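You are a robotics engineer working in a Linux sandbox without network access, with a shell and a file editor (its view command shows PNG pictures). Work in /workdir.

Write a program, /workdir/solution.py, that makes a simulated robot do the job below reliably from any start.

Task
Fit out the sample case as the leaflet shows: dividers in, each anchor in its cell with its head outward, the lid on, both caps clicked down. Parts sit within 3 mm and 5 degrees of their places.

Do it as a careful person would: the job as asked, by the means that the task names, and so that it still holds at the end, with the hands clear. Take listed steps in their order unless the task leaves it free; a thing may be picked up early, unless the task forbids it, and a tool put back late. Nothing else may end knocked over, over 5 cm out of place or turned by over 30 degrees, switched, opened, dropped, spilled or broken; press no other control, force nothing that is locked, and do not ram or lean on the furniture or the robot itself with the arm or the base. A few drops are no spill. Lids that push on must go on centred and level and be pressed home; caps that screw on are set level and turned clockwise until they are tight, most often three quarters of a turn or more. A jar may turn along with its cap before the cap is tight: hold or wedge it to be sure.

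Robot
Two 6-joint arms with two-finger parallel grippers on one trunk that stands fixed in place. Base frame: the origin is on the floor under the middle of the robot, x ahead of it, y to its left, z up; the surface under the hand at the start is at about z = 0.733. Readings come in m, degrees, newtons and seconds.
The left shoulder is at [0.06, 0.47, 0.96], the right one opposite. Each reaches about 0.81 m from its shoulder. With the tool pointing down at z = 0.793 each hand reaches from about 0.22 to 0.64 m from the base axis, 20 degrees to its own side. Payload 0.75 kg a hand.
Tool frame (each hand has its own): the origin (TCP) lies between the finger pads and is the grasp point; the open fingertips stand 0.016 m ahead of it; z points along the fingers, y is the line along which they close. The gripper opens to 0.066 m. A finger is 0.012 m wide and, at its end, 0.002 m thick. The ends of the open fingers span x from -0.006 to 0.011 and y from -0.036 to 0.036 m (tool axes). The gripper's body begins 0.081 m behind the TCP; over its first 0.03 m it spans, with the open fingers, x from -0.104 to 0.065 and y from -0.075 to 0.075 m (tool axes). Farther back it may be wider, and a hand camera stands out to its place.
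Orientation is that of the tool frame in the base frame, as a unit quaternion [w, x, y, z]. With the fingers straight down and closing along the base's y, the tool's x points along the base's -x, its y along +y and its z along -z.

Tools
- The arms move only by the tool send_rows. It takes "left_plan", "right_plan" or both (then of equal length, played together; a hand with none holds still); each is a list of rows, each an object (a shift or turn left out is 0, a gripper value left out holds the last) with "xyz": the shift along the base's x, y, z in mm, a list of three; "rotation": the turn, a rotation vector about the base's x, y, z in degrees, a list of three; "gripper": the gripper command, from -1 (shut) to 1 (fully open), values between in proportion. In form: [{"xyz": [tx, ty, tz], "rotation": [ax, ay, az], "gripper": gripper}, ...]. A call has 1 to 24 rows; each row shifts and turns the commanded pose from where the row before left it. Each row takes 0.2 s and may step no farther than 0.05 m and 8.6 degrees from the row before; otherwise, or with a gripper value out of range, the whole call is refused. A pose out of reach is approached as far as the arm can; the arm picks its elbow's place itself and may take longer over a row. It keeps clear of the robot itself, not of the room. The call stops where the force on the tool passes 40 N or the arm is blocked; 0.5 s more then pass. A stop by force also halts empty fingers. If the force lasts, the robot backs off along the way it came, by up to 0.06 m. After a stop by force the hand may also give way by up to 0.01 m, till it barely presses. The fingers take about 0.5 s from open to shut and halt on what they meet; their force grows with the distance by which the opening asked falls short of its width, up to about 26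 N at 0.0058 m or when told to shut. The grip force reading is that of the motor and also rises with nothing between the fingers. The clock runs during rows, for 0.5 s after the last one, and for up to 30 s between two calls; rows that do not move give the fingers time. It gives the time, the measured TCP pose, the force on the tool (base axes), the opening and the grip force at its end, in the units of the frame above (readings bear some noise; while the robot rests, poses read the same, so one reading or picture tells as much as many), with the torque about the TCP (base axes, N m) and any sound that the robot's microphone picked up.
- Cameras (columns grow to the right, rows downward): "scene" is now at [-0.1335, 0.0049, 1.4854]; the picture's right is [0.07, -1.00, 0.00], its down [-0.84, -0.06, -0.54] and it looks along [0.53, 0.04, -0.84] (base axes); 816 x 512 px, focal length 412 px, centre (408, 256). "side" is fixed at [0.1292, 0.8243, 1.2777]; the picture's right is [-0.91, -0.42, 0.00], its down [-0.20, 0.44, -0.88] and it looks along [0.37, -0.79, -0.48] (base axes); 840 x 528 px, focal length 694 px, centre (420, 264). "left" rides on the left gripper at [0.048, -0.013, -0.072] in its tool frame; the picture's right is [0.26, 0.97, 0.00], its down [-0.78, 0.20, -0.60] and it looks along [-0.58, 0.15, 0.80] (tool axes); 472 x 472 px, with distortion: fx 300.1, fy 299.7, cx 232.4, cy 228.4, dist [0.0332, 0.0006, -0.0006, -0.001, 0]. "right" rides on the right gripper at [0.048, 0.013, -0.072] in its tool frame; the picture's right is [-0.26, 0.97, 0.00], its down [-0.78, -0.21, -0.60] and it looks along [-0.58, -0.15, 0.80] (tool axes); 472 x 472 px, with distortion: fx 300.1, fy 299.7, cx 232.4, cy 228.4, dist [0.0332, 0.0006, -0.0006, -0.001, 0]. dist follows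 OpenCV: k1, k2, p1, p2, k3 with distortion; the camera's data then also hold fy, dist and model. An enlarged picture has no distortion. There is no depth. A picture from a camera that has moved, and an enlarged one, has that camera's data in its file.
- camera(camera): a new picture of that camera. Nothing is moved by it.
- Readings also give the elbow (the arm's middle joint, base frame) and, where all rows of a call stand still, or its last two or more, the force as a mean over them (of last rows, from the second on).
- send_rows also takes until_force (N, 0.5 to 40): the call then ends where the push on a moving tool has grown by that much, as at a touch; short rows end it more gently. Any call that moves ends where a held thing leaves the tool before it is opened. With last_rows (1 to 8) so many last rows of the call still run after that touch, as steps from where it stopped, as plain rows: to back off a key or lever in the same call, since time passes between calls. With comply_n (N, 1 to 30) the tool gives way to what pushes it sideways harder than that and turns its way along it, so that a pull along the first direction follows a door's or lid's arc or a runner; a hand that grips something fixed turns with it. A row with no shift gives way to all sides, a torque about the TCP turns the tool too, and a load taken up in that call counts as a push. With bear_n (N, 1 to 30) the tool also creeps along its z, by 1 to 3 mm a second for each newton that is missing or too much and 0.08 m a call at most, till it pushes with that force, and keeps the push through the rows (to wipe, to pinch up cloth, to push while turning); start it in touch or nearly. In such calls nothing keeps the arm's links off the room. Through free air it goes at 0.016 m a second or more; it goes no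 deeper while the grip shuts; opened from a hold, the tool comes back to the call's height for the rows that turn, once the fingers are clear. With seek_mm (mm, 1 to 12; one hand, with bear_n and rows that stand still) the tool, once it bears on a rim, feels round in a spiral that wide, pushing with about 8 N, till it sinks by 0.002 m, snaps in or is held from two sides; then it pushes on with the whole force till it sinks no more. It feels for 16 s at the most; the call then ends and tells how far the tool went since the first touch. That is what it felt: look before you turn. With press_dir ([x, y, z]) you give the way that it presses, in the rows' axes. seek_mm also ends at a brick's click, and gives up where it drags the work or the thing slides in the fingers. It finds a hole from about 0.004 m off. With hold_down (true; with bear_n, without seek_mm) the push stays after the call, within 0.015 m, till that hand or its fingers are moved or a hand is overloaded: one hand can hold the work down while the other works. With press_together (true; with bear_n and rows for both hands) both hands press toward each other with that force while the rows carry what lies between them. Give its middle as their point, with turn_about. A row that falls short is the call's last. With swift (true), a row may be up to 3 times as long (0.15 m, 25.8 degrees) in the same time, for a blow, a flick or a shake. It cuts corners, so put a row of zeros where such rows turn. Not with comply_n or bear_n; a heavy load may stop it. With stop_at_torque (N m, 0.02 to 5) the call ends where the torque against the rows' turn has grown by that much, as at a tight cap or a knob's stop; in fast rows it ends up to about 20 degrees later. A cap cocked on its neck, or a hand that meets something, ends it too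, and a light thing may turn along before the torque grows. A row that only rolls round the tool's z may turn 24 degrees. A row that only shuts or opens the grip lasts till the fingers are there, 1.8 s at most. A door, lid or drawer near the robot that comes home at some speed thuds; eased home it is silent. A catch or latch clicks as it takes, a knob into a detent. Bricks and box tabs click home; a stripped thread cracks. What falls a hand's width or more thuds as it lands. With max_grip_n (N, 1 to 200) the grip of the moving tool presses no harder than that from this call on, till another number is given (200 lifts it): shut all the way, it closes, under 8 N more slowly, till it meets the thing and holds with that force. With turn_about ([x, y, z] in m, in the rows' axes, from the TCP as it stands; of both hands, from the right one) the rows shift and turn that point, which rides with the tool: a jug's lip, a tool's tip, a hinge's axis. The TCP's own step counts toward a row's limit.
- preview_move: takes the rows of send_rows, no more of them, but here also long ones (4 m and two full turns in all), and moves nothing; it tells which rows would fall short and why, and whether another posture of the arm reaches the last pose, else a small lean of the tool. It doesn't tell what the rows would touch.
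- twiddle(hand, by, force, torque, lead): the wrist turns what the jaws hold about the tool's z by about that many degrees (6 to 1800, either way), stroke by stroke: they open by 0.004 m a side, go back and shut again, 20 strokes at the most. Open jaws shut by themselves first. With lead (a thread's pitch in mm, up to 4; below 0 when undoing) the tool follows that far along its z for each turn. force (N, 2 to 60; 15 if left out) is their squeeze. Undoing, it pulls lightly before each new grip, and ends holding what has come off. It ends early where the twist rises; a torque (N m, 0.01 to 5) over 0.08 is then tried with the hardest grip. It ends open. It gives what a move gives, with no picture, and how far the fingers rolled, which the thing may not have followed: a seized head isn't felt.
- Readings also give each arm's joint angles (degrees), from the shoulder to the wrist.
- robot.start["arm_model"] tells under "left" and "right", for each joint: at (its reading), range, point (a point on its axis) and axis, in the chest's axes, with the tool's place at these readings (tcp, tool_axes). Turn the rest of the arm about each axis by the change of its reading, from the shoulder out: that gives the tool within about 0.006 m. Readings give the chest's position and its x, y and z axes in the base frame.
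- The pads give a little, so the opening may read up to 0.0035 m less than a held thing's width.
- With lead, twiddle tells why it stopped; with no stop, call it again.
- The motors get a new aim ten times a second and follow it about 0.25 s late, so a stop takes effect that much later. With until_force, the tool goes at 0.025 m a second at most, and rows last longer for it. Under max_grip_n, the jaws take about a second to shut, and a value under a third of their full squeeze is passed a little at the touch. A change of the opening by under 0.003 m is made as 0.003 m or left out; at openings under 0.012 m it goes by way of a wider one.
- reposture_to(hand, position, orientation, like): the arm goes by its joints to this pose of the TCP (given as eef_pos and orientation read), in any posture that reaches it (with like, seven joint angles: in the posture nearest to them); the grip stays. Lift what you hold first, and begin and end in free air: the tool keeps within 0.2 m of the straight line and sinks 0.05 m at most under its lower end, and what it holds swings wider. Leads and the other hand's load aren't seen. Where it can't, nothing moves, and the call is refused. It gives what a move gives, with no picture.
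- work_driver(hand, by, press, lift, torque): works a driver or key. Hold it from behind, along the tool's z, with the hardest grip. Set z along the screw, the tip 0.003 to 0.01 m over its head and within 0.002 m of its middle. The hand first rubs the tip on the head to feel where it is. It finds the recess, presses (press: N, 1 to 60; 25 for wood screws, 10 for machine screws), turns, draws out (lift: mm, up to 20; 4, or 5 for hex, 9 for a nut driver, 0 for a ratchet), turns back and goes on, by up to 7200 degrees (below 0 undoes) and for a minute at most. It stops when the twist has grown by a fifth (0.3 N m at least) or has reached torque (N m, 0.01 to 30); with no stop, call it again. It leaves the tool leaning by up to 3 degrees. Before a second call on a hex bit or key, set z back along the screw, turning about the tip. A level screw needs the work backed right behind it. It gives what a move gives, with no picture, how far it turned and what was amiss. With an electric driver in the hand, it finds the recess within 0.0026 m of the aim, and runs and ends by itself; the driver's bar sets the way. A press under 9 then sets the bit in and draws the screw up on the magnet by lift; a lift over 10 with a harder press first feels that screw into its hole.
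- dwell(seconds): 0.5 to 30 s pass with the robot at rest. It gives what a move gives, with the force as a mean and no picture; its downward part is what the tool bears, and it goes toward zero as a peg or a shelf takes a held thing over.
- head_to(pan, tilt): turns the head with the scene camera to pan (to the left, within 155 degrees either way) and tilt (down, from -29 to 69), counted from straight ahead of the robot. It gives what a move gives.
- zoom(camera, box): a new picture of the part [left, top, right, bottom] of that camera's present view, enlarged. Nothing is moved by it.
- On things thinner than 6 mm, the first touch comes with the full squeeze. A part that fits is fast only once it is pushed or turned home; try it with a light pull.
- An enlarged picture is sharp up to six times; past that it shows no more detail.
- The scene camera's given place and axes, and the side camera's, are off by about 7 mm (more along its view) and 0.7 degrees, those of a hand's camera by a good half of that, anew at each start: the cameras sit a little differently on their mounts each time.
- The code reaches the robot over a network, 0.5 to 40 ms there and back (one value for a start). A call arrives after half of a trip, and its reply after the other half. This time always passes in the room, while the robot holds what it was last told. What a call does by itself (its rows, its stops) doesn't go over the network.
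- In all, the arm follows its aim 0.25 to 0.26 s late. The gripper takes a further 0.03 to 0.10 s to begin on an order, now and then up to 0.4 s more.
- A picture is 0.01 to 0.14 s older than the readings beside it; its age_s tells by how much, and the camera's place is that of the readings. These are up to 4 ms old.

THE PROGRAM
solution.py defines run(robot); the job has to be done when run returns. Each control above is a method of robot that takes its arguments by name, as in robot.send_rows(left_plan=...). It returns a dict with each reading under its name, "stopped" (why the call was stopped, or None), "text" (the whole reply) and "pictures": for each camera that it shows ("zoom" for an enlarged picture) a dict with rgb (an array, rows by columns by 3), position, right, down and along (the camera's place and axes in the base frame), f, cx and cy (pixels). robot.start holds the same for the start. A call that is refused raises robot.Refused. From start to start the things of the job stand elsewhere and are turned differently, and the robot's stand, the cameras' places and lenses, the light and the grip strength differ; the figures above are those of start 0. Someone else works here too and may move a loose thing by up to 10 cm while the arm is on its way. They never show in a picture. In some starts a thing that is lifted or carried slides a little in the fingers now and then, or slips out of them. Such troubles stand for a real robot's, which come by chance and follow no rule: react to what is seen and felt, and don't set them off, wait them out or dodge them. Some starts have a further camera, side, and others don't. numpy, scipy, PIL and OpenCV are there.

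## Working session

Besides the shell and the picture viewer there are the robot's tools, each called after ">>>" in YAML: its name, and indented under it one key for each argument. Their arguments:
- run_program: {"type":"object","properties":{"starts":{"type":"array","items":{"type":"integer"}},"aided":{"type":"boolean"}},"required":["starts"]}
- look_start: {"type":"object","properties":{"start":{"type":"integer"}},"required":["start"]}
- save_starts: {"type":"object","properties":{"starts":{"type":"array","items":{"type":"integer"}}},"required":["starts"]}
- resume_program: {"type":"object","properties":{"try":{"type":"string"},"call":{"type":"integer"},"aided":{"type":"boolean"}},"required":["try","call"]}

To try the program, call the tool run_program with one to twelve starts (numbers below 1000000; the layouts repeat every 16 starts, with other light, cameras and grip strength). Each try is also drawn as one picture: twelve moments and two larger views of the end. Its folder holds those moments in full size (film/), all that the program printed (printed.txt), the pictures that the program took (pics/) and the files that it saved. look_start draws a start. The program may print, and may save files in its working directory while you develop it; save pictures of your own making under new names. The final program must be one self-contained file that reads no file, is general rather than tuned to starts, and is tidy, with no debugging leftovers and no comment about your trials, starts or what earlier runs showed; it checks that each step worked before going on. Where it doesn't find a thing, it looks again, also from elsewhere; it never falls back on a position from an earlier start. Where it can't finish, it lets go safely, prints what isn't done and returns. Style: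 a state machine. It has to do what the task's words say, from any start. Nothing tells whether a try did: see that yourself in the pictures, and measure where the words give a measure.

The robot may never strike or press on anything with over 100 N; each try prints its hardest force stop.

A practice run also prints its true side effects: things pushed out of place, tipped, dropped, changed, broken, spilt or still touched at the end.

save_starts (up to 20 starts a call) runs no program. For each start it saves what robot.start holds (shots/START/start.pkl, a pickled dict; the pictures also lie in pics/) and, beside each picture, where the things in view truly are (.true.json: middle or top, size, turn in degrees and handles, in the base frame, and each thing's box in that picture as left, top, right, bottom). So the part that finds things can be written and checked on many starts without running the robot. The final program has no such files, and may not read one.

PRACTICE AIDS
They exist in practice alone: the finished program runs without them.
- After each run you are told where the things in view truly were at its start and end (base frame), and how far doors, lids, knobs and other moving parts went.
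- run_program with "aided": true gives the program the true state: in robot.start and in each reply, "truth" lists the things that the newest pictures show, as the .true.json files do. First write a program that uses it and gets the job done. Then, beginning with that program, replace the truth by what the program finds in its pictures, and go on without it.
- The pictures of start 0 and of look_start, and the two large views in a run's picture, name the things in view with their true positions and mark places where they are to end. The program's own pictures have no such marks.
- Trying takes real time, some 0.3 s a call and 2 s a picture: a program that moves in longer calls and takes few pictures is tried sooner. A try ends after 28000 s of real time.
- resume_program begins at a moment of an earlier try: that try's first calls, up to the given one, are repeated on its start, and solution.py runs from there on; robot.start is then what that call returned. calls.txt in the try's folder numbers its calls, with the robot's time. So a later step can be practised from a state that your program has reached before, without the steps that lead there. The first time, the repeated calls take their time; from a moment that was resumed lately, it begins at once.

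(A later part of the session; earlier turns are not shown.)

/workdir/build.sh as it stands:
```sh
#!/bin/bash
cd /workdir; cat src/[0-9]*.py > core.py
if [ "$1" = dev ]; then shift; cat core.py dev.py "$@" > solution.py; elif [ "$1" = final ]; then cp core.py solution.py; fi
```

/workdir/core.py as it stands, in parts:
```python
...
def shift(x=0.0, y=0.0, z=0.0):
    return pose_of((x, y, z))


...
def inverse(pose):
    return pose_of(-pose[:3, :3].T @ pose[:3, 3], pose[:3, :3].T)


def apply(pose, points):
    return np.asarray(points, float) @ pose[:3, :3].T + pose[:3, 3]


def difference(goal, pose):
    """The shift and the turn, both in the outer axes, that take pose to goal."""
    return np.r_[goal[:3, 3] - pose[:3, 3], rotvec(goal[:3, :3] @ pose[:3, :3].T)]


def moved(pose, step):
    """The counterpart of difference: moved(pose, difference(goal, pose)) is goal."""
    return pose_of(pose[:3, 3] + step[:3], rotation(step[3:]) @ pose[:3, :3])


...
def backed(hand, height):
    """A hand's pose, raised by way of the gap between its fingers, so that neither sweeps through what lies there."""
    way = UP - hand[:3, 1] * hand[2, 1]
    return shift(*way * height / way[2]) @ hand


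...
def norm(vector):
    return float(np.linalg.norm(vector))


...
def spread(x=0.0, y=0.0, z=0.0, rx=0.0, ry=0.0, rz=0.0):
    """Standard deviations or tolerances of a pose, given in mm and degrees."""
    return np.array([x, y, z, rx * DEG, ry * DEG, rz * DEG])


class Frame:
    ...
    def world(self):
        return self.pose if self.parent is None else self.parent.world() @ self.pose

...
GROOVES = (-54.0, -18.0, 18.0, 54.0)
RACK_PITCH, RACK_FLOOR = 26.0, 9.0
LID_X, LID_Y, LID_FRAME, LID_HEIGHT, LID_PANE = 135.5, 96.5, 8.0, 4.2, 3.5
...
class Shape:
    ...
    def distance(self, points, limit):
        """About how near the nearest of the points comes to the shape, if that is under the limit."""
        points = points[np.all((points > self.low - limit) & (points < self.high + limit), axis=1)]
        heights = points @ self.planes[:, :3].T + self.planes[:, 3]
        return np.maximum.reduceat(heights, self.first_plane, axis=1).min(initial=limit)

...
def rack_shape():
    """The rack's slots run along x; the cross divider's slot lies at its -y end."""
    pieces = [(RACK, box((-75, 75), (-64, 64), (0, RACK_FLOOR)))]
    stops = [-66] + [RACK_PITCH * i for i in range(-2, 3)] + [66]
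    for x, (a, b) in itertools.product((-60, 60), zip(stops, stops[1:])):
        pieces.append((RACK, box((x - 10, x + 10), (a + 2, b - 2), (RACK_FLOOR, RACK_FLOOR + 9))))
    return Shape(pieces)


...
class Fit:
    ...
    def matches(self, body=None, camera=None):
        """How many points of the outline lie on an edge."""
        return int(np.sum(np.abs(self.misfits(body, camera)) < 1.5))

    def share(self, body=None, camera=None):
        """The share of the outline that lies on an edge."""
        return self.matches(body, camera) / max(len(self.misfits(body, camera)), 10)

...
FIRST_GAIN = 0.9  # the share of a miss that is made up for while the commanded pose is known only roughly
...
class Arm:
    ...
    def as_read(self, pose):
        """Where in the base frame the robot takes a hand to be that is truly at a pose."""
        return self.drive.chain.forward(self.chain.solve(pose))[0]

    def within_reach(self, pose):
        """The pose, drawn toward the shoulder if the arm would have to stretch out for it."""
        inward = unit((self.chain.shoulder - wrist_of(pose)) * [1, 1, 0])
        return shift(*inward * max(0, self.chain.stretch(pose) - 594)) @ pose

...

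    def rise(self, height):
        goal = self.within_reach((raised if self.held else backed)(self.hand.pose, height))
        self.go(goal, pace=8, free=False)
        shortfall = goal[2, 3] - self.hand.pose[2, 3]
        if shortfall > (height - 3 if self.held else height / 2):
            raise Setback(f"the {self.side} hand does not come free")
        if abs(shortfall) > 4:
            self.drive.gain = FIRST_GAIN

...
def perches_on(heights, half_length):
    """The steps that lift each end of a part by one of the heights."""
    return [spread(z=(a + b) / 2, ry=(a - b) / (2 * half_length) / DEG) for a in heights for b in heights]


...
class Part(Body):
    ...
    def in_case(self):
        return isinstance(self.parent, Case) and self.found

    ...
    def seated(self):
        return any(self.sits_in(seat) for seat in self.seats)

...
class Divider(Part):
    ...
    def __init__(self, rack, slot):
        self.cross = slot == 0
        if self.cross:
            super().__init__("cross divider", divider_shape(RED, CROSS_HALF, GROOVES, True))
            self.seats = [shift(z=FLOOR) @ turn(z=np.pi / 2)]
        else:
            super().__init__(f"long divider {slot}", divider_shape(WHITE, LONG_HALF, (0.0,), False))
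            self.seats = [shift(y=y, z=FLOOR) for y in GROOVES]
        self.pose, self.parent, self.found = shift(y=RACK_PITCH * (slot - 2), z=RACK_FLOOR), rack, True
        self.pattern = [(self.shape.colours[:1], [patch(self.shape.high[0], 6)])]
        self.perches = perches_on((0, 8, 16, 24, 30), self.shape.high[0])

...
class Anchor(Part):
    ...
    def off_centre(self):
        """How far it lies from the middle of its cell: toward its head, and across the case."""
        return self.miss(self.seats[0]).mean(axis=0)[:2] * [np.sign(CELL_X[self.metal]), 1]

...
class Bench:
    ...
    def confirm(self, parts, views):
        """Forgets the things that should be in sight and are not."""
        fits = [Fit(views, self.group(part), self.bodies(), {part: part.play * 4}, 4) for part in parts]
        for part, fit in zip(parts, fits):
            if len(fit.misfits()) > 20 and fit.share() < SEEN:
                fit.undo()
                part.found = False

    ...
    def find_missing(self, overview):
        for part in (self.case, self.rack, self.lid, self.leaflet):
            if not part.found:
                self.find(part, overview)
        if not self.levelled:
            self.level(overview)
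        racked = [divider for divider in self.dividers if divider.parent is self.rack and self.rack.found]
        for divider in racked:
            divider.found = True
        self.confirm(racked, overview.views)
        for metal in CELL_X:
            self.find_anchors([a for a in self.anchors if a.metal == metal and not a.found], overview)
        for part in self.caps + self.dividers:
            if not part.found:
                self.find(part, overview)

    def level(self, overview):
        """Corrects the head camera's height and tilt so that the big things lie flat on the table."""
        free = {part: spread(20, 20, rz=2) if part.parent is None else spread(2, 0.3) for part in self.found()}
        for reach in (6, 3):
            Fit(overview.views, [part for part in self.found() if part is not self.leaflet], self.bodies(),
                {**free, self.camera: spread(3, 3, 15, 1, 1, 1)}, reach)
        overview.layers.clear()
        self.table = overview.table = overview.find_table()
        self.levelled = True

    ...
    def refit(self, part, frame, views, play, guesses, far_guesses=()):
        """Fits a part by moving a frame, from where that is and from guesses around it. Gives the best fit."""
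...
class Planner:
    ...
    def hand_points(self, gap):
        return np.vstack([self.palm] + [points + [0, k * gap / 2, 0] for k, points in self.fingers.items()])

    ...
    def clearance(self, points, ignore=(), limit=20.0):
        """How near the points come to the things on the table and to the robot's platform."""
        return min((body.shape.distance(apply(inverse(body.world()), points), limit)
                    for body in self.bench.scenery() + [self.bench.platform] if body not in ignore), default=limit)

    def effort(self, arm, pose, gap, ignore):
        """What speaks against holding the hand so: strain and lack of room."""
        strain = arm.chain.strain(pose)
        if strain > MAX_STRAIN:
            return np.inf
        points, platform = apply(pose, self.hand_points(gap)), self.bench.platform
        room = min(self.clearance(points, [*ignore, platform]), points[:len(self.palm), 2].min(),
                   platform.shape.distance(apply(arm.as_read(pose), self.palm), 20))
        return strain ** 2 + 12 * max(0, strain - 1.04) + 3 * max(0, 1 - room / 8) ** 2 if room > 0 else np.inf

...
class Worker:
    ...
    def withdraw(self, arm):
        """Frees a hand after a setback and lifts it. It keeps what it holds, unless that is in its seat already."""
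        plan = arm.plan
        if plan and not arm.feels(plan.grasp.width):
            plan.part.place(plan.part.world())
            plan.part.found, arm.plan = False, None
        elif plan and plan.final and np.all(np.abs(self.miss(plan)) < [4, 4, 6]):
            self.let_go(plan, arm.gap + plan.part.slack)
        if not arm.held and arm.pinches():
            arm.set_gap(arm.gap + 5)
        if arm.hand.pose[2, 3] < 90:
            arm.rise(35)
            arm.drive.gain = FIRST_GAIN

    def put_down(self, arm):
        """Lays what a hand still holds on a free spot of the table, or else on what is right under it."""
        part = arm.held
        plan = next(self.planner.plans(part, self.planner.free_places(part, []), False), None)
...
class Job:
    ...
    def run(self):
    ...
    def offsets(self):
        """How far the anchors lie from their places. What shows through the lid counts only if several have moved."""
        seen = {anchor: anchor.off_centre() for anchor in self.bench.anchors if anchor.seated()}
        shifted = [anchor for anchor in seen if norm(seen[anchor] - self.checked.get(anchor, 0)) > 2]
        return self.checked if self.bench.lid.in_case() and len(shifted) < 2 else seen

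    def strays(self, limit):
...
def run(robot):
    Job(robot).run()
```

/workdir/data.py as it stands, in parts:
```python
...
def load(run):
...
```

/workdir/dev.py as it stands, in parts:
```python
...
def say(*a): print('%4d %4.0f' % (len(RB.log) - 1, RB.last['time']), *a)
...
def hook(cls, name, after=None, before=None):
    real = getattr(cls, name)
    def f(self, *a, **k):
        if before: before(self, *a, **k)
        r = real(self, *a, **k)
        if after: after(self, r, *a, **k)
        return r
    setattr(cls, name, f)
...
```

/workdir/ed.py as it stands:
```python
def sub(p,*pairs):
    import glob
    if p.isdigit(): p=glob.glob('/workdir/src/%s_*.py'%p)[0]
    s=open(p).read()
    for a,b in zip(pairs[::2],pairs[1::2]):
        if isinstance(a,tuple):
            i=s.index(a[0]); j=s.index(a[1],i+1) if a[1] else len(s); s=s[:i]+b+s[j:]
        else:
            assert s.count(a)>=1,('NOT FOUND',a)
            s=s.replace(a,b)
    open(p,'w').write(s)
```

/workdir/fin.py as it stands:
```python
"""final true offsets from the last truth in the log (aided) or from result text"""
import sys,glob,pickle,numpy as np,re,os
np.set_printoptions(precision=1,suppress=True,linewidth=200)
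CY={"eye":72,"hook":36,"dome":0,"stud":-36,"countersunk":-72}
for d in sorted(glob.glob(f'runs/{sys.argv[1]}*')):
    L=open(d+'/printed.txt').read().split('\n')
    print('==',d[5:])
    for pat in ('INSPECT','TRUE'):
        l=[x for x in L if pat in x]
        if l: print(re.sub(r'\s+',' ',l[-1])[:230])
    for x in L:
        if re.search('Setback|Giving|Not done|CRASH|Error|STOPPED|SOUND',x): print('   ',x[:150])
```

```bash
cd /workdir && cp -r src tmp/src_070 && cat > tmp/e1.py <<'E'
from ed import sub
sub('85', '''        points, platform = apply(pose, self.hand_points(gap)), self.bench.platform
        room = min(self.clearance(points, [*ignore, platform]), points[:len(self.palm), 2].min(),
                   platform.shape.distance(apply(arm.as_read(pose), self.palm), 20))
''', '''        points, platform, read = apply(pose, self.hand_points(gap)), self.bench.platform, arm.as_read(pose)
        room = min(self.clearance(points, [*ignore, platform]), points[:len(self.palm), 2].min(),
                   *(platform.shape.distance(apply(backed(read, height), self.palm), 20) for height in (0, 30)))
''')
sub('60', '''    def rise(self, height):
        goal = self.within_reach((raised if self.held else backed)(self.hand.pose, height))
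''', '''    def rise(self, height, straight=False):
        goal = self.within_reach((raised if straight or self.held else backed)(self.hand.pose, height))
''')
sub('88', '''            arm.rise(35)
            arm.drive.gain = FIRST_GAIN
''', '''            try:
                arm.rise(35)
            except Setback:
                arm.rise(35, straight=True)
            arm.drive.gain = FIRST_GAIN
''')
sub('90', '''        """How far the anchors lie from their places. What shows through the lid counts only if several have moved."""
        seen = {anchor: anchor.off_centre() for anchor in self.bench.anchors if anchor.seated()}
        shifted = [anchor for anchor in seen if norm(seen[anchor] - self.checked.get(anchor, 0)) > 2]
        return self.checked if self.bench.lid.in_case() and len(shifted) < 2 else seen
''', '''        """How far the anchors lie from their places. What shows through the lid counts only if they clearly moved."""
        seen = {anchor: anchor.off_centre() for anchor in self.bench.anchors if anchor.seated()}
        shifts = sorted(norm(seen[anchor] - self.checked.get(anchor, 0)) for anchor in seen)
        return self.checked if self.bench.lid.in_case() and sum(shifts[-2:]) < 4.2 else seen
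''')
sub('70', '''        self.pose, self.parent, self.found = shift(y=RACK_PITCH * (slot - 2), z=RACK_FLOOR), rack, True
''', '''        self.slot = shift(y=RACK_PITCH * (slot - 2), z=RACK_FLOOR)
        self.pose, self.parent, self.found = self.slot, rack, True
''')
sub('20', 'RACK_PITCH, RACK_FLOOR = 26.0, 9.0', 'RACK_PITCH, RACK_FLOOR, RACK_RIB = 26.0, 9.0, 9.0', '(RACK_FLOOR, RACK_FLOOR + 9)', '(RACK_FLOOR, RACK_FLOOR + RACK_RIB)')
sub('80', '''        racked = [divider for divider in self.dividers if divider.parent is self.rack and self.rack.found]
        for divider in racked:
            divider.found = True
        self.confirm(racked, overview.views)
''', '''        if self.rack.found:
            self.check_rack(overview)
''', '''    def level(self, overview):
''', '''    def check_rack(self, overview):
        """Looks which dividers are in their slots, and seeks lost ones there and standing on the ribs beside them."""
        racked = [divider for divider in self.dividers if divider.parent is self.rack]
        for divider in racked:
            divider.found = True
        self.confirm(racked, overview.views)
        for divider in (divider for divider in self.dividers if not divider.found):
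            lost = divider.proof, divider.pose, divider.parent, False
            perches = [perch + spread(y=y) for perch in perches_on((RACK_RIB, 0), 60) for y in (0, -6, 6)]
            divider.pose, divider.parent, divider.found = divider.slot, self.rack, True
            fit = self.refit(divider, divider, overview.views, spread(8, 3, 0.3, 3, 0.3, 2), perches)
            _, divider.pose, divider.parent, divider.found = max(lost, (fit.share(), divider.world(), None, True),
                                                                 key=first)

    def level(self, overview):
''')
E
./py tmp/e1.py && ./build.sh dev tmp/common.py && ./py tmp/unused.py | tail -2
```

```text
120
[]
```

```bash
cd /workdir && cat > tmp/e1.py <<'E'
from ed import sub
sub('80', '''            _, divider.pose, divider.parent, divider.found = max(lost, (fit.share(), divider.world(), None, True),
                                                                 key=first)
''','''            perched = fit.share() * (fit.matches() > 40), divider.world(), None, True
            _, divider.pose, divider.parent, divider.found = max(lost, perched, key=first)
''')
E
./py tmp/e1.py && cat > tmp/x2.py <<'E'
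hook(Bench,'check_rack',after=lambda s,r,o:[say('RACK',d.name,d.found,(difference(inverse(s.rack.world()@d.slot)@d.world(),np.eye(4))/U).round(1)) for d in s.dividers if d.parent is None])
E
./build.sh dev tmp/common.py tmp/x2.py
```

```text
(no output)
```

>>> run_program:
  starts: [341,351]
  aided: true

```text
start 341: the program ran to its end; ended at 996 s after 620 calls; force stops 0; side effects: none; picture: runs/072_start341/film.png
truly, at the start (base frame, m): wooden sample case middle [0.495, 0.01, 0.759], turned -89.0 degrees; red cross divider middle [0.309, -0.305, 0.758], turned -87.0 degrees; white long divider middle [0.335, -0.304, 0.758], turned -87.0 degrees; white long divider middle [0.361, -0.303, 0.758], turned -87.0 degrees; white long divider middle [0.387, -0.301, 0.758], turned -87.0 degrees; white long divider middle [0.413, -0.3, 0.758], turned -87.0 degrees; gold countersunk anchor middle [0.537, 0.35, 0.744], turned 99.0 degrees; gold stud anchor middle [0.402, 0.216, 0.744], turned 81.0 degrees; gold dome anchor middle [0.587, 0.365, 0.745], turned -90.0 degrees; gold hook anchor middle [0.475, 0.229, 0.745], turned 89.0 degrees; gold eye anchor middle [0.33, 0.405, 0.745], turned 89.0 degrees; silver countersunk anchor middle [0.419, 0.413, 0.744], turned -92.0 degrees; silver stud anchor middle [0.581, 0.219, 0.744], turned 98.0 degrees; silver dome anchor middle [0.347, 0.147, 0.745], turned -87.0 degrees; silver hook anchor middle [0.527, 0.234, 0.745], turned -90.0 degrees; silver eye anchor middle [0.47, 0.364, 0.745], turned 87.0 degrees
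truly, at the end (base frame, m): wooden sample case middle [0.344, 0.041, 0.759], turned -89.0 degrees; red cross divider middle [0.344, 0.041, 0.755], turned 1.0 degrees; white long divider middle [0.29, 0.04, 0.755], turned -89.0 degrees; white long divider middle [0.326, 0.041, 0.755], turned -89.0 degrees; white long divider middle [0.39, -0.297, 0.755], turned -87.0 degrees; white long divider middle [0.417, -0.299, 0.758], turned -87.0 degrees; gold countersunk anchor middle [0.537, 0.35, 0.744], turned 99.0 degrees; gold stud anchor middle [0.375, 0.25, 0.744], turned -10.0 degrees; gold dome anchor middle [0.587, 0.365, 0.745], turned -90.0 degrees; gold hook anchor middle [0.475, 0.229, 0.745], turned 89.0 degrees; gold eye anchor middle [0.33, 0.405, 0.745], turned 89.0 degrees; silver countersunk anchor middle [0.419, 0.413, 0.744], turned -92.0 degrees; silver stud anchor middle [0.581, 0.219, 0.744], turned 98.0 degrees; silver dome anchor middle [0.366, 0.311, 0.745], turned 3.0 degrees; silver hook anchor middle [0.527, 0.234, 0.745], turned -90.0 degrees; silver eye anchor middle [0.47, 0.364, 0.745], turned 87.0 degrees

start 351: the program ran to its end; ended at 1521 s after 1043 calls; force stops 0; side effects: none; picture: runs/072_start351/film.png
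truly, at the start (base frame, m): wooden sample case middle [0.478, 0.074, 0.756], turned 5.0 degrees; red cross divider middle [0.339, -0.258, 0.755], turned -55.0 degrees; white long divider middle [0.36, -0.243, 0.755], turned -55.0 degrees; white long divider middle [0.382, -0.228, 0.755], turned -55.0 degrees; white long divider middle [0.403, -0.213, 0.755], turned -55.0 degrees; white long divider middle [0.424, -0.198, 0.755], turned -55.0 degrees; gold countersunk anchor middle [0.48, 0.434, 0.741], turned 88.0 degrees; gold stud anchor middle [0.378, 0.315, 0.741], turned 102.0 degrees; gold dome anchor middle [0.639, 0.351, 0.741], turned -108.0 degrees; gold hook anchor middle [0.441, 0.252, 0.742], turned 94.0 degrees; gold eye anchor middle [0.254, 0.412, 0.742], turned 94.0 degrees; silver countersunk anchor middle [0.364, 0.441, 0.741], turned -96.0 degrees; silver stud anchor middle [0.56, 0.259, 0.741], turned 93.0 degrees; silver dome anchor middle [0.316, 0.293, 0.741], turned -72.0 degrees; silver hook anchor middle [0.487, 0.264, 0.742], turned -84.0 degrees; silver eye anchor middle [0.426, 0.438, 0.742], turned 99.0 degrees
truly, at the end (base frame, m): wooden sample case middle [0.36, 0.046, 0.756], turned 26.0 degrees; red cross divider middle [0.36, 0.046, 0.752], turned -64.0 degrees; white long divider middle [0.383, -0.003, 0.752], turned 26.0 degrees; white long divider middle [0.368, 0.029, 0.752], turned 26.0 degrees; white long divider middle [0.352, 0.062, 0.752], turned 26.0 degrees; white long divider middle [0.337, 0.094, 0.752], turned 26.0 degrees; gold countersunk anchor middle [0.342, -0.042, 0.747], turned -101.0 degrees; gold stud anchor middle [0.326, -0.009, 0.748], turned -145.0 degrees; gold dome anchor middle [0.31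, 0.021, 0.748], turned -159.0 degrees; gold hook anchor middle [0.294, 0.054, 0.748], turned 116.0 degrees; gold eye anchor middle [0.279, 0.085, 0.749], turned -169.0 degrees; silver countersunk anchor middle [0.44, 0.004, 0.747], turned 69.0 degrees; silver stud anchor middle [0.426, 0.038, 0.748], turned 25.0 degrees; silver dome anchor middle [0.409, 0.07, 0.748], turned -40.0 degrees; silver hook anchor middle [0.394, 0.102, 0.748], turned -64.0 degrees; silver eye anchor middle [0.379, 0.134, 0.749], turned 36.0 degrees
```

```bash
cd /workdir; ./py fin.py 072 | grep -v INSPECT | cut -c1-150 | uniq -c; grep -E "END" runs/072*/printed.txt; grep -A400 "SEAT long divider 3" runs/072_start341/printed.txt | grep -vE "  go|SEARCH" | cut -c1-160 | head -50; grep -B5 -A3 STOPPED runs/072_start341/printed.txt | cut -c1-160 | head -20
```

```text
      1 == 072_start341
      1     Setback: the right hand is held back.
      1      398  539    STOPPED stopped in row 7 (right hand): the held thing left the tool; the commanded pose is now the measured one
      1     Setback: the right arm stopped: stopped in row 7 (right hand): the held thing left the tool; the commanded pose is now the measured one.
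      1     Setback: the right hand is held back.
      1     Setback: the long divider 3 is not where it was.
      1     Setback: the right hand is held back.
      1     Giving up: could not find the long divider 3.
      1     Not done: long divider 3, long divider 4, gold eye anchor, gold hook anchor, gold dome anchor, gold stud anchor, gold countersunk anchor, silver e
      1 == 072_start351
      1 1041 1505 TRUE x [-0.7 -0.8 -0.4 0.8 0.7 0.6 0.1 -0.9 0.3 -2. ] y [-1.4 0.1 -0.6 1.5 0.8 -1.2 -0.6 0.1 -0.1 -0.8]
      1      971 1396    SOUND heard: snap
      1     1028 1480    SOUND heard: snap
runs/072_start341/printed.txt: 620  994 END wall 996 cpu 234
runs/072_start351/printed.txt:1043 1521 END wall 1752 cpu 432
 389  525 SEAT long divider 3 right [ 0. -0.] roll -0
 393  533 look r long divider 3 0.89 0.83 0.00 1.00 0.96 0.00 dh [-0.7 -0.5  0.5  0.1 -0.2  0. ]
 396  535 look r long divider 3 0.98 0.83 0.00 0.99 0.98 0.00 dh [ 0.5  0.1 -0.1  0.1  0.1  0. ]
 397  537   gap 0 -> 1.9 33.0
 398  539    STOPPED stopped in row 7 (right hand): the held thing left the tool; the commanded pose is now the measured one
Setback: the right arm stopped: stopped in row 7 (right hand): the held thing left the tool; the commanded pose is now the measured one.
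 410  551 RACK long divider 3 False [-1.4  1.5 27.7  0.9  0.1 -0.2]
 410  551 SURVEY missing ['long divider 3'] case [348.  40.] -89 True -89.0
 414  568 RACK long divider 3 False [-1.4  1.5 27.7  0.9  0.1 -0.2]
 417  573 RACK long divider 3 False [-1.4  1.5 27.7  0.9  0.1 -0.2]
 420  578 RACK long divider 3 False [-1.4  1.5 27.7  0.9  0.1 -0.2]
 423  585 RACK long divider 3 False [-1.4  1.5 27.7  0.9  0.1 -0.2]
 426  592 RACK long divider 3 False [-1.4  1.5 27.7  0.9  0.1 -0.2]
 429  599 RACK long divider 3 False [-1.4  1.5 27.7  0.9  0.1 -0.2]
 435  616 RACK long divider 3 False [-1.4  1.5 27.7  0.9  0.1 -0.2]
 438  621 RACK long divider 3 False [-1.4  1.5 27.7  0.9  0.1 -0.2]
 438  621 SEAT long divider 3 right [10. -0.] roll 0
 444  639 look r long divider 3 0.88 0.69 0.00 0.75 0.03 0.00 dh [-0.5 -0.  -0.1  0.  -0.2 -0. ]
Setback: the right hand is held back.
 460  657 RACK long divider 3 False [  1.8 -25.7  -9.   -0.    0.  179.7]
 460  657 SURVEY missing ['long divider 3'] case [348.  40.] -89 True -89.0
 464  678 RACK long divider 3 False [  1.8 -25.7  -9.   -0.    0.  179.7]
 467  682 RACK long divider 3 False [  1.8 -25.7  -9.   -0.    0.  179.7]
 470  688 RACK long divider 3 False [  1.8 -25.7  -9.   -0.    0.  179.7]
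 473  695 RACK long divider 3 False [  1.8 -25.7  -9.   -0.    0.  179.7]
 476  702 RACK long divider 3 False [  1.8 -25.7  -9.   -0.    0.  179.7]
 479  709 RACK long divider 3 False [  1.8 -25.7  -9.   -0.    0.  179.7]
 485  727 RACK long divider 3 False [  1.8 -25.7  -9.   -0.    0.  179.7]
 488  732 RACK long divider 3 False [  1.8 -25.7  -9.   -0.    0.  179.7]
 488  732 SEAT long divider 3 right [-10.   0.] roll 0
Setback: the long divider 3 is not where it was.
 503  746 RACK long divider 3 False [ -1.2 -19.9  -9.   -0.    0.  179.8]
 503  746 SURVEY missing ['long divider 3'] case [348.  40.] -89 True -89.0
 507  766 RACK long divider 3 False [ -1.2 -19.9  -9.   -0.    0.  179.8]
 510  771 RACK long divider 3 False [ -1.2 -19.9  -9.   -0.    0.  179.8]
 513  776 RACK long divider 3 False [ -1.2 -19.9  -9.   -0.    0.  179.8]
 516  784 RACK long divider 3 False [ -1.2 -19.9  -9.   -0.    0.  179.8]
 519  790 RACK long divider 3 False [ -1.2 -19.9  -9.   -0.    0.  179.8]
 522  798 RACK long divider 3 False [ -1.2 -19.9  -9.   -0.    0.  179.8]
 528  815 RACK long divider 3 False [ -1.2 -19.9  -9.   -0.    0.  179.8]
 531  820 RACK long divider 3 False [ -1.2 -19.9  -9.   -0.    0.  179.8]
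 534  826 RACK long divider 3 False [ -1.2 -19.9  -9.   -0.    0.  179.8]
 537  833 RACK long divider 3 False [ -1.2 -19.9  -9.   -0.    0.  179.8]
 540  840 RACK long divider 3 False [ -1.2 -19.9  -9.   -0.    0.  179.8]
 543  848 RACK long divider 3 False [ -1.2 -19.9  -9.   -0.    0.  179.8]
 554  858 RACK long divider 3 False [ -1.4 -19.8  -9.   -0.    0.  179.9]
 554  858 SURVEY missing ['long divider 3'] case [348.  40.] -89 True -89.0
 558  879 RACK long divider 3 False [ -1.4 -19.8  -9.   -0.    0.  179.9]
 561  885 RACK long divider 3 False [ -1.4 -19.8  -9.   -0.    0.  179.9]
 564  890 RACK long divider 3 False [ -1.4 -19.8  -9.   -0.    0.  179.9]
 391  533   go [ 395. -348.   72.] miss [0.2 0.4 1.7 0.2 0.1 0.3]
 393  533 look r long divider 3 0.89 0.83 0.00 1.00 0.96 0.00 dh [-0.7 -0.5  0.5  0.1 -0.2  0. ]
 394  535   go [ 395. -348.   40.] miss [-0.2  0.1 -0.3 -0.1  0.1 -0.2]
 396  535 look r long divider 3 0.98 0.83 0.00 0.99 0.98 0.00 dh [ 0.5  0.1 -0.1  0.1  0.1  0. ]
 397  537   gap 0 -> 1.9 33.0
 398  539    STOPPED stopped in row 7 (right hand): the held thing left the tool; the commanded pose is now the measured one
Setback: the right arm stopped: stopped in row 7 (right hand): the held thing left the tool; the commanded pose is now the measured one.
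 399  541   go [ 396. -346.  103.] miss [ 4.3  1.5  6.3  0.3 -1.  -0. ]
 401  551   go [ 290. -520.  300.] miss [ 4.1  2.3  7.4 -0.2  0.4  0.3]
```

```bash
cd /workdir && grep -A6 "STOPPED" runs/047_start157/printed.txt | cut -c1-120 | head -8; ./py - <<'E'
import data,subprocess
fs=[]
for r,I in (('072_start341',[402,443]),('047_start157',range(428,440))):
    log,P=data.load('runs/'+r); Q=[o for o in P if o['i'] in I]
    fs+=[o['file'] for o in (Q if len(Q)<3 else [Q[0],Q[3]]) if 'file' in o]
    print([(t['centre'],t['yaw'],t.get('tilt')) for t in Q[0]['truth'] if 'white' in t['name']])
print(fs); subprocess.run(['./py','mont.py','tmp/m.png','2','0.8',*fs])
E
sed -n '/^class Camera/,/^class Fit/p' src/30_vision.py
```

```text
 427  583    STOPPED stopped in row 5 (right hand): the held thing left the tool; the commanded pose is now the measured
Setback: the right arm stopped: stopped in row 5 (right hand): the held thing left the tool; the commanded pose is now t
 429  593   go [ 290. -520.  300.] miss [ 2.6  1.2 10.4 -0.2  1.   0.1]
 438  593 SURVEY missing ['long divider 3'] case [382.  19.] -80 True -80.0
 439  605   go [292. 521. 295.] miss [ 0.2 -0.5 -1.4 -0.1  0.2  0. ]
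 441  612   go [330. 400. 150.] miss [-2.6 -1.1 -4.5  0.2  0.6  0.3]
 442  612 SEARCH left missing ['long divider 3']
[([0.29, 0.04, 0.755], -89.0, 0), ([0.326, 0.041, 0.755], -89.0, 0), ([0.376, -0.303, 0.755], -87.0, 90), ([0.415, -0.3, 0.758], -87.0, 0)]
[([0.324, 0.011, 0.754], -80.0, 0), ([0.359, 0.017, 0.754], -80.0, 0), ([0.44, -0.293, 0.754], -88.0, 90), ([0.481, -0.287, 0.757], -87.0, 0)]
['runs/072_start341/pics/444_zoom.png', 'runs/072_start341/pics/488_zoom.png']
class Camera(Frame):
    """A camera's frame (x right, y down, z ahead) and the tint in which it sees the table."""

    def __init__(self, name, picture, pose, parent=None):
        super().__init__(pose, parent)
        self.name, self.f = name, picture["f"]
        self.centre = np.array([picture["cx"], picture["cy"]])
        self.size = np.array(picture["rgb"].shape[1::-1])
        self.first_tint = self.last_tint = None

    def table_tint(self, rgb):
        """In the first picture, the commonest of the greenest tints; later on, the one that is nearest to the last."""
        tint = tints(cv2.resize(rgb, None, fx=0.125, fy=0.125, interpolation=cv2.INTER_AREA)).reshape(-1, 3)
        tint = tint[tint[:, 2] >= min(np.log(45), tint[:, 2].max())]
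        purple, guess = tint[:, 0] + tint[:, 1], self.last_tint
        if guess is None:
            guesses = tint[purple < np.percentile(purple, 5) + 0.06][::8]
            counts = (np.linalg.norm(guesses[:, None, :2] - tint[:, :2], axis=2) < 0.02).sum(axis=1)
            self.first_tint = guess = guesses[np.argmax(counts)]
        tint = tint[np.abs(purple - self.first_tint[:2].sum()) < 0.09]
        for radius in (0.05, 0.03):
            near = np.linalg.norm(tint[:, :2] - guess[:2], axis=1) < radius
            if near.sum() > 60:
                guess = np.median(tint[near], axis=0)
        self.last_tint = guess
        return guess

    def box_around(self, points):
        """The part of the camera's full view that holds the points, or None if they are out of view."""
        local = apply(inverse(self.world()), points)
        pixels = local[:, :2] / np.maximum(local[:, 2:], 10) * self.f + self.centre
        low, high = np.maximum(pixels.min(axis=0), 0), np.minimum(pixels.max(axis=0), self.size)
        if np.any(high <= low):
            return None
        half = self.size * np.max(np.r_[(high - low) / self.size, 1 / 6]) / 2
        middle = np.clip((low + high) / 2, half, self.size - half)
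        return [int(round(v)) for v in np.r_[middle - half, middle + half]]


def given_pose(picture):
    """The camera's pose in the base frame, as the robot tells it."""
    axes = np.column_stack([picture["right"], picture["down"], picture["along"]])
    return pose_of(np.array(picture["position"]) * 1000, Rotation.from_matrix(axes).as_matrix())


class View:
    """A picture without distortion, and the camera that took it."""

    def __init__(self, camera, picture):
        self.camera, self.f = camera, picture["f"]
        self.centre = np.array([picture["cx"], picture["cy"]]) - 0.5
        self.rgb = cv2.GaussianBlur(np.asarray(picture["rgb"], np.float32), (0, 0), 0.7)
        self.size = np.array(self.rgb.shape[1::-1])
        self.table_tint = camera.table_tint(self.rgb)

    def tints(self, rgb):
        return tints(rgb) - self.table_tint.astype(np.float32)

    def pixels(self, local):
        return local[..., :2] / np.maximum(local[..., 2:], 1e-3) * self.f + self.centre

    def project(self, points):
        return self.pixels(apply(inverse(self.camera.world()), points))

    def scale_at(self, body):
        """About how many pixels a mm of a body takes up."""
        return self.f / max(norm(body.world()[:3, 3] - self.camera.world()[:3, 3]), 90)

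    def rays(self, pixels):
        return np.column_stack([(pixels - self.centre) / self.f, np.ones(len(pixels))])

    def contains(self, pixels, margin=0):
        return np.all((pixels >= margin) & (pixels <= self.size - 1 - margin), axis=-1)

    def sample(self, pixels):
        pixels = pixels.astype(np.float32)
        return cv2.remap(self.rgb, pixels[..., 0], pixels[..., 1], cv2.INTER_LINEAR, borderMode=cv2.BORDER_REPLICATE)

    def cast(self, pixels, bodies):
        """The depth and the colour that the models predict at the pixels, and whether that lies behind a pane."""
        rays, eye = self.rays(pixels), self.camera.world()
        depth, colour, pane_depth = np.full(len(rays), np.inf), np.full(len(rays), TABLE), np.inf
        for body in bodies:
            local = inverse(body.world()) @ eye
            its_depth, its_colour = body.shape.hit(local[:3, 3], rays @ local[:3, :3].T)
            nearer = its_depth < depth
            depth[nearer], colour[nearer] = its_depth[nearer], its_colour[nearer]
            if body.pane:
                pane_depth = body.pane.hit(local[:3, 3], rays @ local[:3, :3].T)[0]
        return depth, colour, pane_depth < depth

    def mismatch(self, body, points, bodies):
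        """The share of some points in and around a body that are hidden, or show the table for it or it for that."""
        local = apply(inverse(self.camera.world()), points)
        pixels, own = self.pixels(local), body.shape.colours[0]
        tint = self.tints(self.sample(pixels[None]))[0]
        bare = unlikeness(tint, PALETTE[TABLE]) < unlikeness(tint, PALETTE[own])
        hidden = ~self.contains(pixels) | (self.cast(pixels, [b for b in bodies if b is not body])[0] < local[:, 2])
        return np.mean(hidden | (self.cast(pixels, [body])[1] == np.where(bare, own, TABLE)))

    def silhouette(self, body, count):
        """Points spread along the silhouettes of a body's pieces (camera frame), and their outward normals."""
        shape, local = body.shape, inverse(self.camera.world()) @ body.world()
        facing = shape.planes @ inverse(local)[:, 3] > 0
        edges = shape.edges[facing[shape.edges[:, 2]] != facing[shape.edges[:, 3]]]
        a, b = apply(local, shape.points[edges[:, 0]]), apply(local, shape.points[edges[:, 1]])
        across = np.cross(a, b)
        across *= -np.sign(np.sum(across * apply(local, shape.middles[edges[:, 4]]), axis=1))[:, None]
        low, high = (5 - self.centre) / self.f, (self.size - 6 - self.centre) / self.f
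        walls = np.array([[1, 0, -low[0]], [0, 1, -low[1]], [-1, 0, high[0]], [0, -1, high[1]]])
        at_a, rate = a @ walls.T, (b - a) @ walls.T + 1e-12
        begin = np.maximum(np.where(rate > 0, -at_a / rate, 0).max(axis=1), 0)
        end = np.minimum(np.where(rate < 0, -at_a / rate, 1).min(axis=1), 1)
        seen = end > begin
        a, b, across = (a + (b - a) * begin[:, None])[seen], (a + (b - a) * end[:, None])[seen], across[seen]
        lengths = np.linalg.norm(self.pixels(b) - self.pixels(a), axis=1)
        spacing, ends = max(3.0, lengths.sum() / count), np.cumsum(lengths)
        marks = np.arange(spacing / 2, lengths.sum() - 1e-6, spacing)
        edge = np.searchsorted(ends, marks)
        share = ((ends[edge] - marks) / lengths[edge])[:, None]
        weight_a, weight_b = share / a[edge, 2:], (1 - share) / b[edge, 2:]
        normals = across[edge, :2] / (np.linalg.norm(across[edge, :2], axis=1, keepdims=True) + 1e-12)
        return (a[edge] * weight_a + b[edge] * weight_b) / (weight_a + weight_b), normals


class Outline:
    """The places where a view should show a body's edge, and the matching edges that it shows near them."""

    def __init__(self, view, body, bodies, reach):
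        self.view, self.body, self.reach = view, body, int(np.ceil(reach))
        local, normals = view.silhouette(body, 1600 if len(body.shape.pieces) > 20 else 450)
        pixels = view.pixels(local)
        probes = [pixels + normals * offset for offset in (-EDGE_MARGIN, 0.4, EDGE_MARGIN + 1)]
        depth, colour, veiled = (v.reshape(3, -1) for v in view.cast(np.vstack(probes), bodies))
        keep = ((depth[1] > local[:, 2] * (1 - 2 / view.f) - 0.5) & (colour[1] == colour[2])
                & (colour[0] != colour[2]) & np.isin(colour[0], body.shape.colours) & np.all(colour != UNKNOWN, axis=0))
        self.points = apply(inverse(body.world()) @ view.camera.world(), local[keep])
        self.pixels, self.normals = pixels[keep], normals[keep]
        self.colours, self.veiled = colour[::2, keep, None], veiled[::2, keep, None, None]
        self.count = int(keep.sum())
        self.offsets, self.quality = self.find_edges() if self.count else (None, None)
        self.misfit = np.full(self.count, np.inf)

    def find_edges(self):
        """Along each normal, the offsets of the three likeliest edges, and how likely they are."""
        margin, depth = EDGE_MARGIN, MIRROR_DEPTH if SILVER in self.body.shape.colours else 0
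        steps = np.arange(-self.reach - margin - depth, self.reach + margin + 1)
        line = self.pixels[:, None] + steps[None, :, None] * self.normals[:, None]
        along = (self.normals[:, ::-1] * [1, -1])[:, None]
        rgb = np.mean([self.view.sample(line + along * k) for k in (-1.5, 0, 1.5)], axis=0)
        tint = self.view.tints(rgb)
        plain, in_cell = (unlikeness(tint, np.where(self.veiled, PANE_PALETTE[self.colours], palette[self.colours]))
                          for palette in (PALETTE, CELL_PALETTE))
        as_inside, as_outside = np.minimum(plain, in_cell + 2)
        inward = 1 / (1 + ((as_inside + 3) / (as_outside + 3)) ** 2)
        within, without = inward / (1 + (as_inside / 30) ** 2), (1 - inward) / (1 + (as_outside / 30) ** 2)
        match = (np.max([within[:, k:k + 2 * self.reach + 1] for k in range(depth + 1)], axis=0)
                 * without[:, depth + 2 * margin:])
        change = rgb[:, depth + 2:] - rgb[:, depth:-2]
        change = np.linalg.norm(change - 0.7 * change.mean(axis=2, keepdims=True), axis=2)
        before, here, after = (change[:, margin - 1 + k:change.shape[1] - margin + 1 + k] for k in (-1, 0, 1))
        score = match * ((here >= before) & (here > after)) * here / (here + 6)
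        best = np.argsort(-score, axis=1)[:, :3]
        fraction = (after - before) / (2 * np.maximum(2 * here - before - after, 1e-6))
        return best - self.reach + np.take_along_axis(fraction, best, 1), np.take_along_axis(score, best, 1)

    def common_shift(self):
        """The offsets along the normals under the one shift in the picture that suits the most edges."""
        width = max(1.5, self.reach / 7)
        steps = np.arange(-7, 8) * self.reach / 7
        shifts = np.array([s for s in itertools.product(steps, steps) if norm(s) <= self.reach + 0.1])
        offsets = shifts @ self.normals.T
        votes = (self.quality / (1 + ((self.offsets - offsets[..., None]) / width) ** 2)).max(axis=2).sum(axis=1)
        return offsets[np.argmax(votes * (1 - 0.15 * np.linalg.norm(shifts, axis=1) / self.reach))]

    def equations(self, frames, width, expected=0.0):
        """The misfits in pixels, their weights, and how they change with small motions of the frames."""
        view, eye = self.view, self.view.camera.world()
        world = apply(self.body.world(), self.points)
        local = apply(inverse(eye), world)
        misfits = self.offsets - np.sum((view.pixels(local) - self.pixels) * self.normals, axis=1)[:, None]
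        weights = self.quality * (self.quality > 0.08) / (1 + ((misfits.T - expected).T / width) ** 2) ** 2
        pick = np.arange(self.count), weights.argmax(axis=1)
        self.misfit = np.where(weights[pick] > 0, misfits[pick] * np.minimum(local[:, 2] / CLOSE_RANGE, 1), np.inf)
        slope = np.column_stack([self.normals, -np.sum(self.normals * local[:, :2], axis=1) / local[:, 2]])
        slope = (slope * view.f / local[:, 2:]) @ eye[:3, :3].T
        rows = np.zeros((self.count, 6 * len(frames)))
        for i, frame in enumerate(frames):
            sign = (frame in self.body.lineage()) - (frame in view.camera.lineage())
            if sign:
                pose = frame.world()
                rows[:, 6 * i:6 * i + 3] = sign * slope @ pose[:3, :3]
                rows[:, 6 * i + 3:6 * i + 6] = sign * np.cross(world - pose[:3, 3], slope) @ pose[:3, :3]
        variance = EDGE_DOUBT[0] ** 2 + (EDGE_DOUBT[1] * view.scale_at(self.body)) ** 2
        return misfits[pick], weights[pick] / variance, rows


class Fit:
```

View /workdir/tmp/m.png

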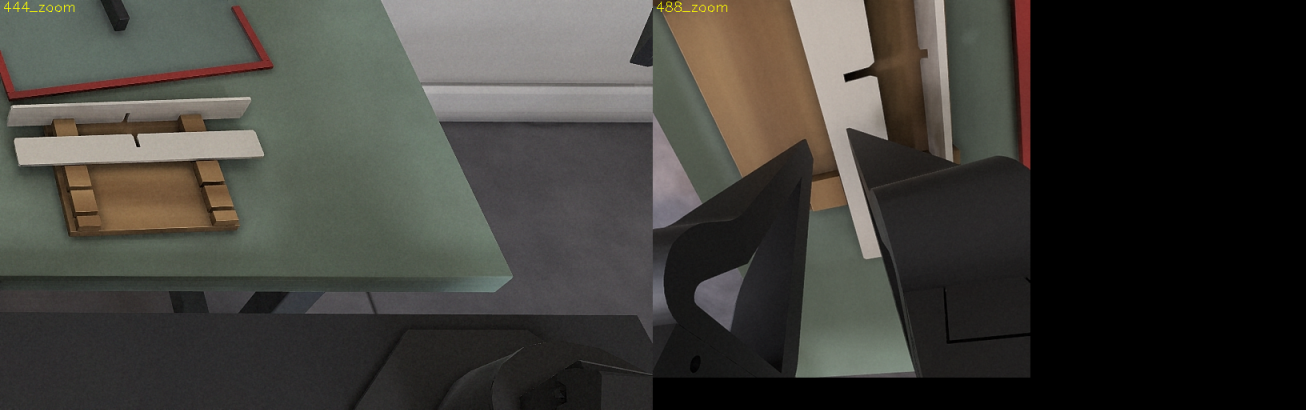

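```bash
cd /workdir && cat build.sh && wc -l src/* && ls runs | tail -20
```

```text
#!/bin/bash
cd /workdir; cat src/[0-9]*.py > core.py
if [ "$1" = dev ]; then shift; cat core.py dev.py "$@" > solution.py; elif [ "$1" = final ]; then cp core.py solution.py; fi
   151 src/10_head.py
   218 src/20_models.py
   313 src/30_vision.py
   113 src/40_overview.py
   131 src/50_chain.py
   284 src/60_arm.py
   286 src/70_parts.py
   375 src/80_bench.py
   303 src/85_plans.py
   263 src/88_work.py
   266 src/90_job.py
  2703 total
069_start330
069_start331
069_start332
069_start334
069_start338
070_start340
070_start341
070_start342
070_start343
070_start344
070_start345
070_start346
070_start347
070_start348
070_start349
070_start350
070_start351
071_start351
072_start341
072_start351
```

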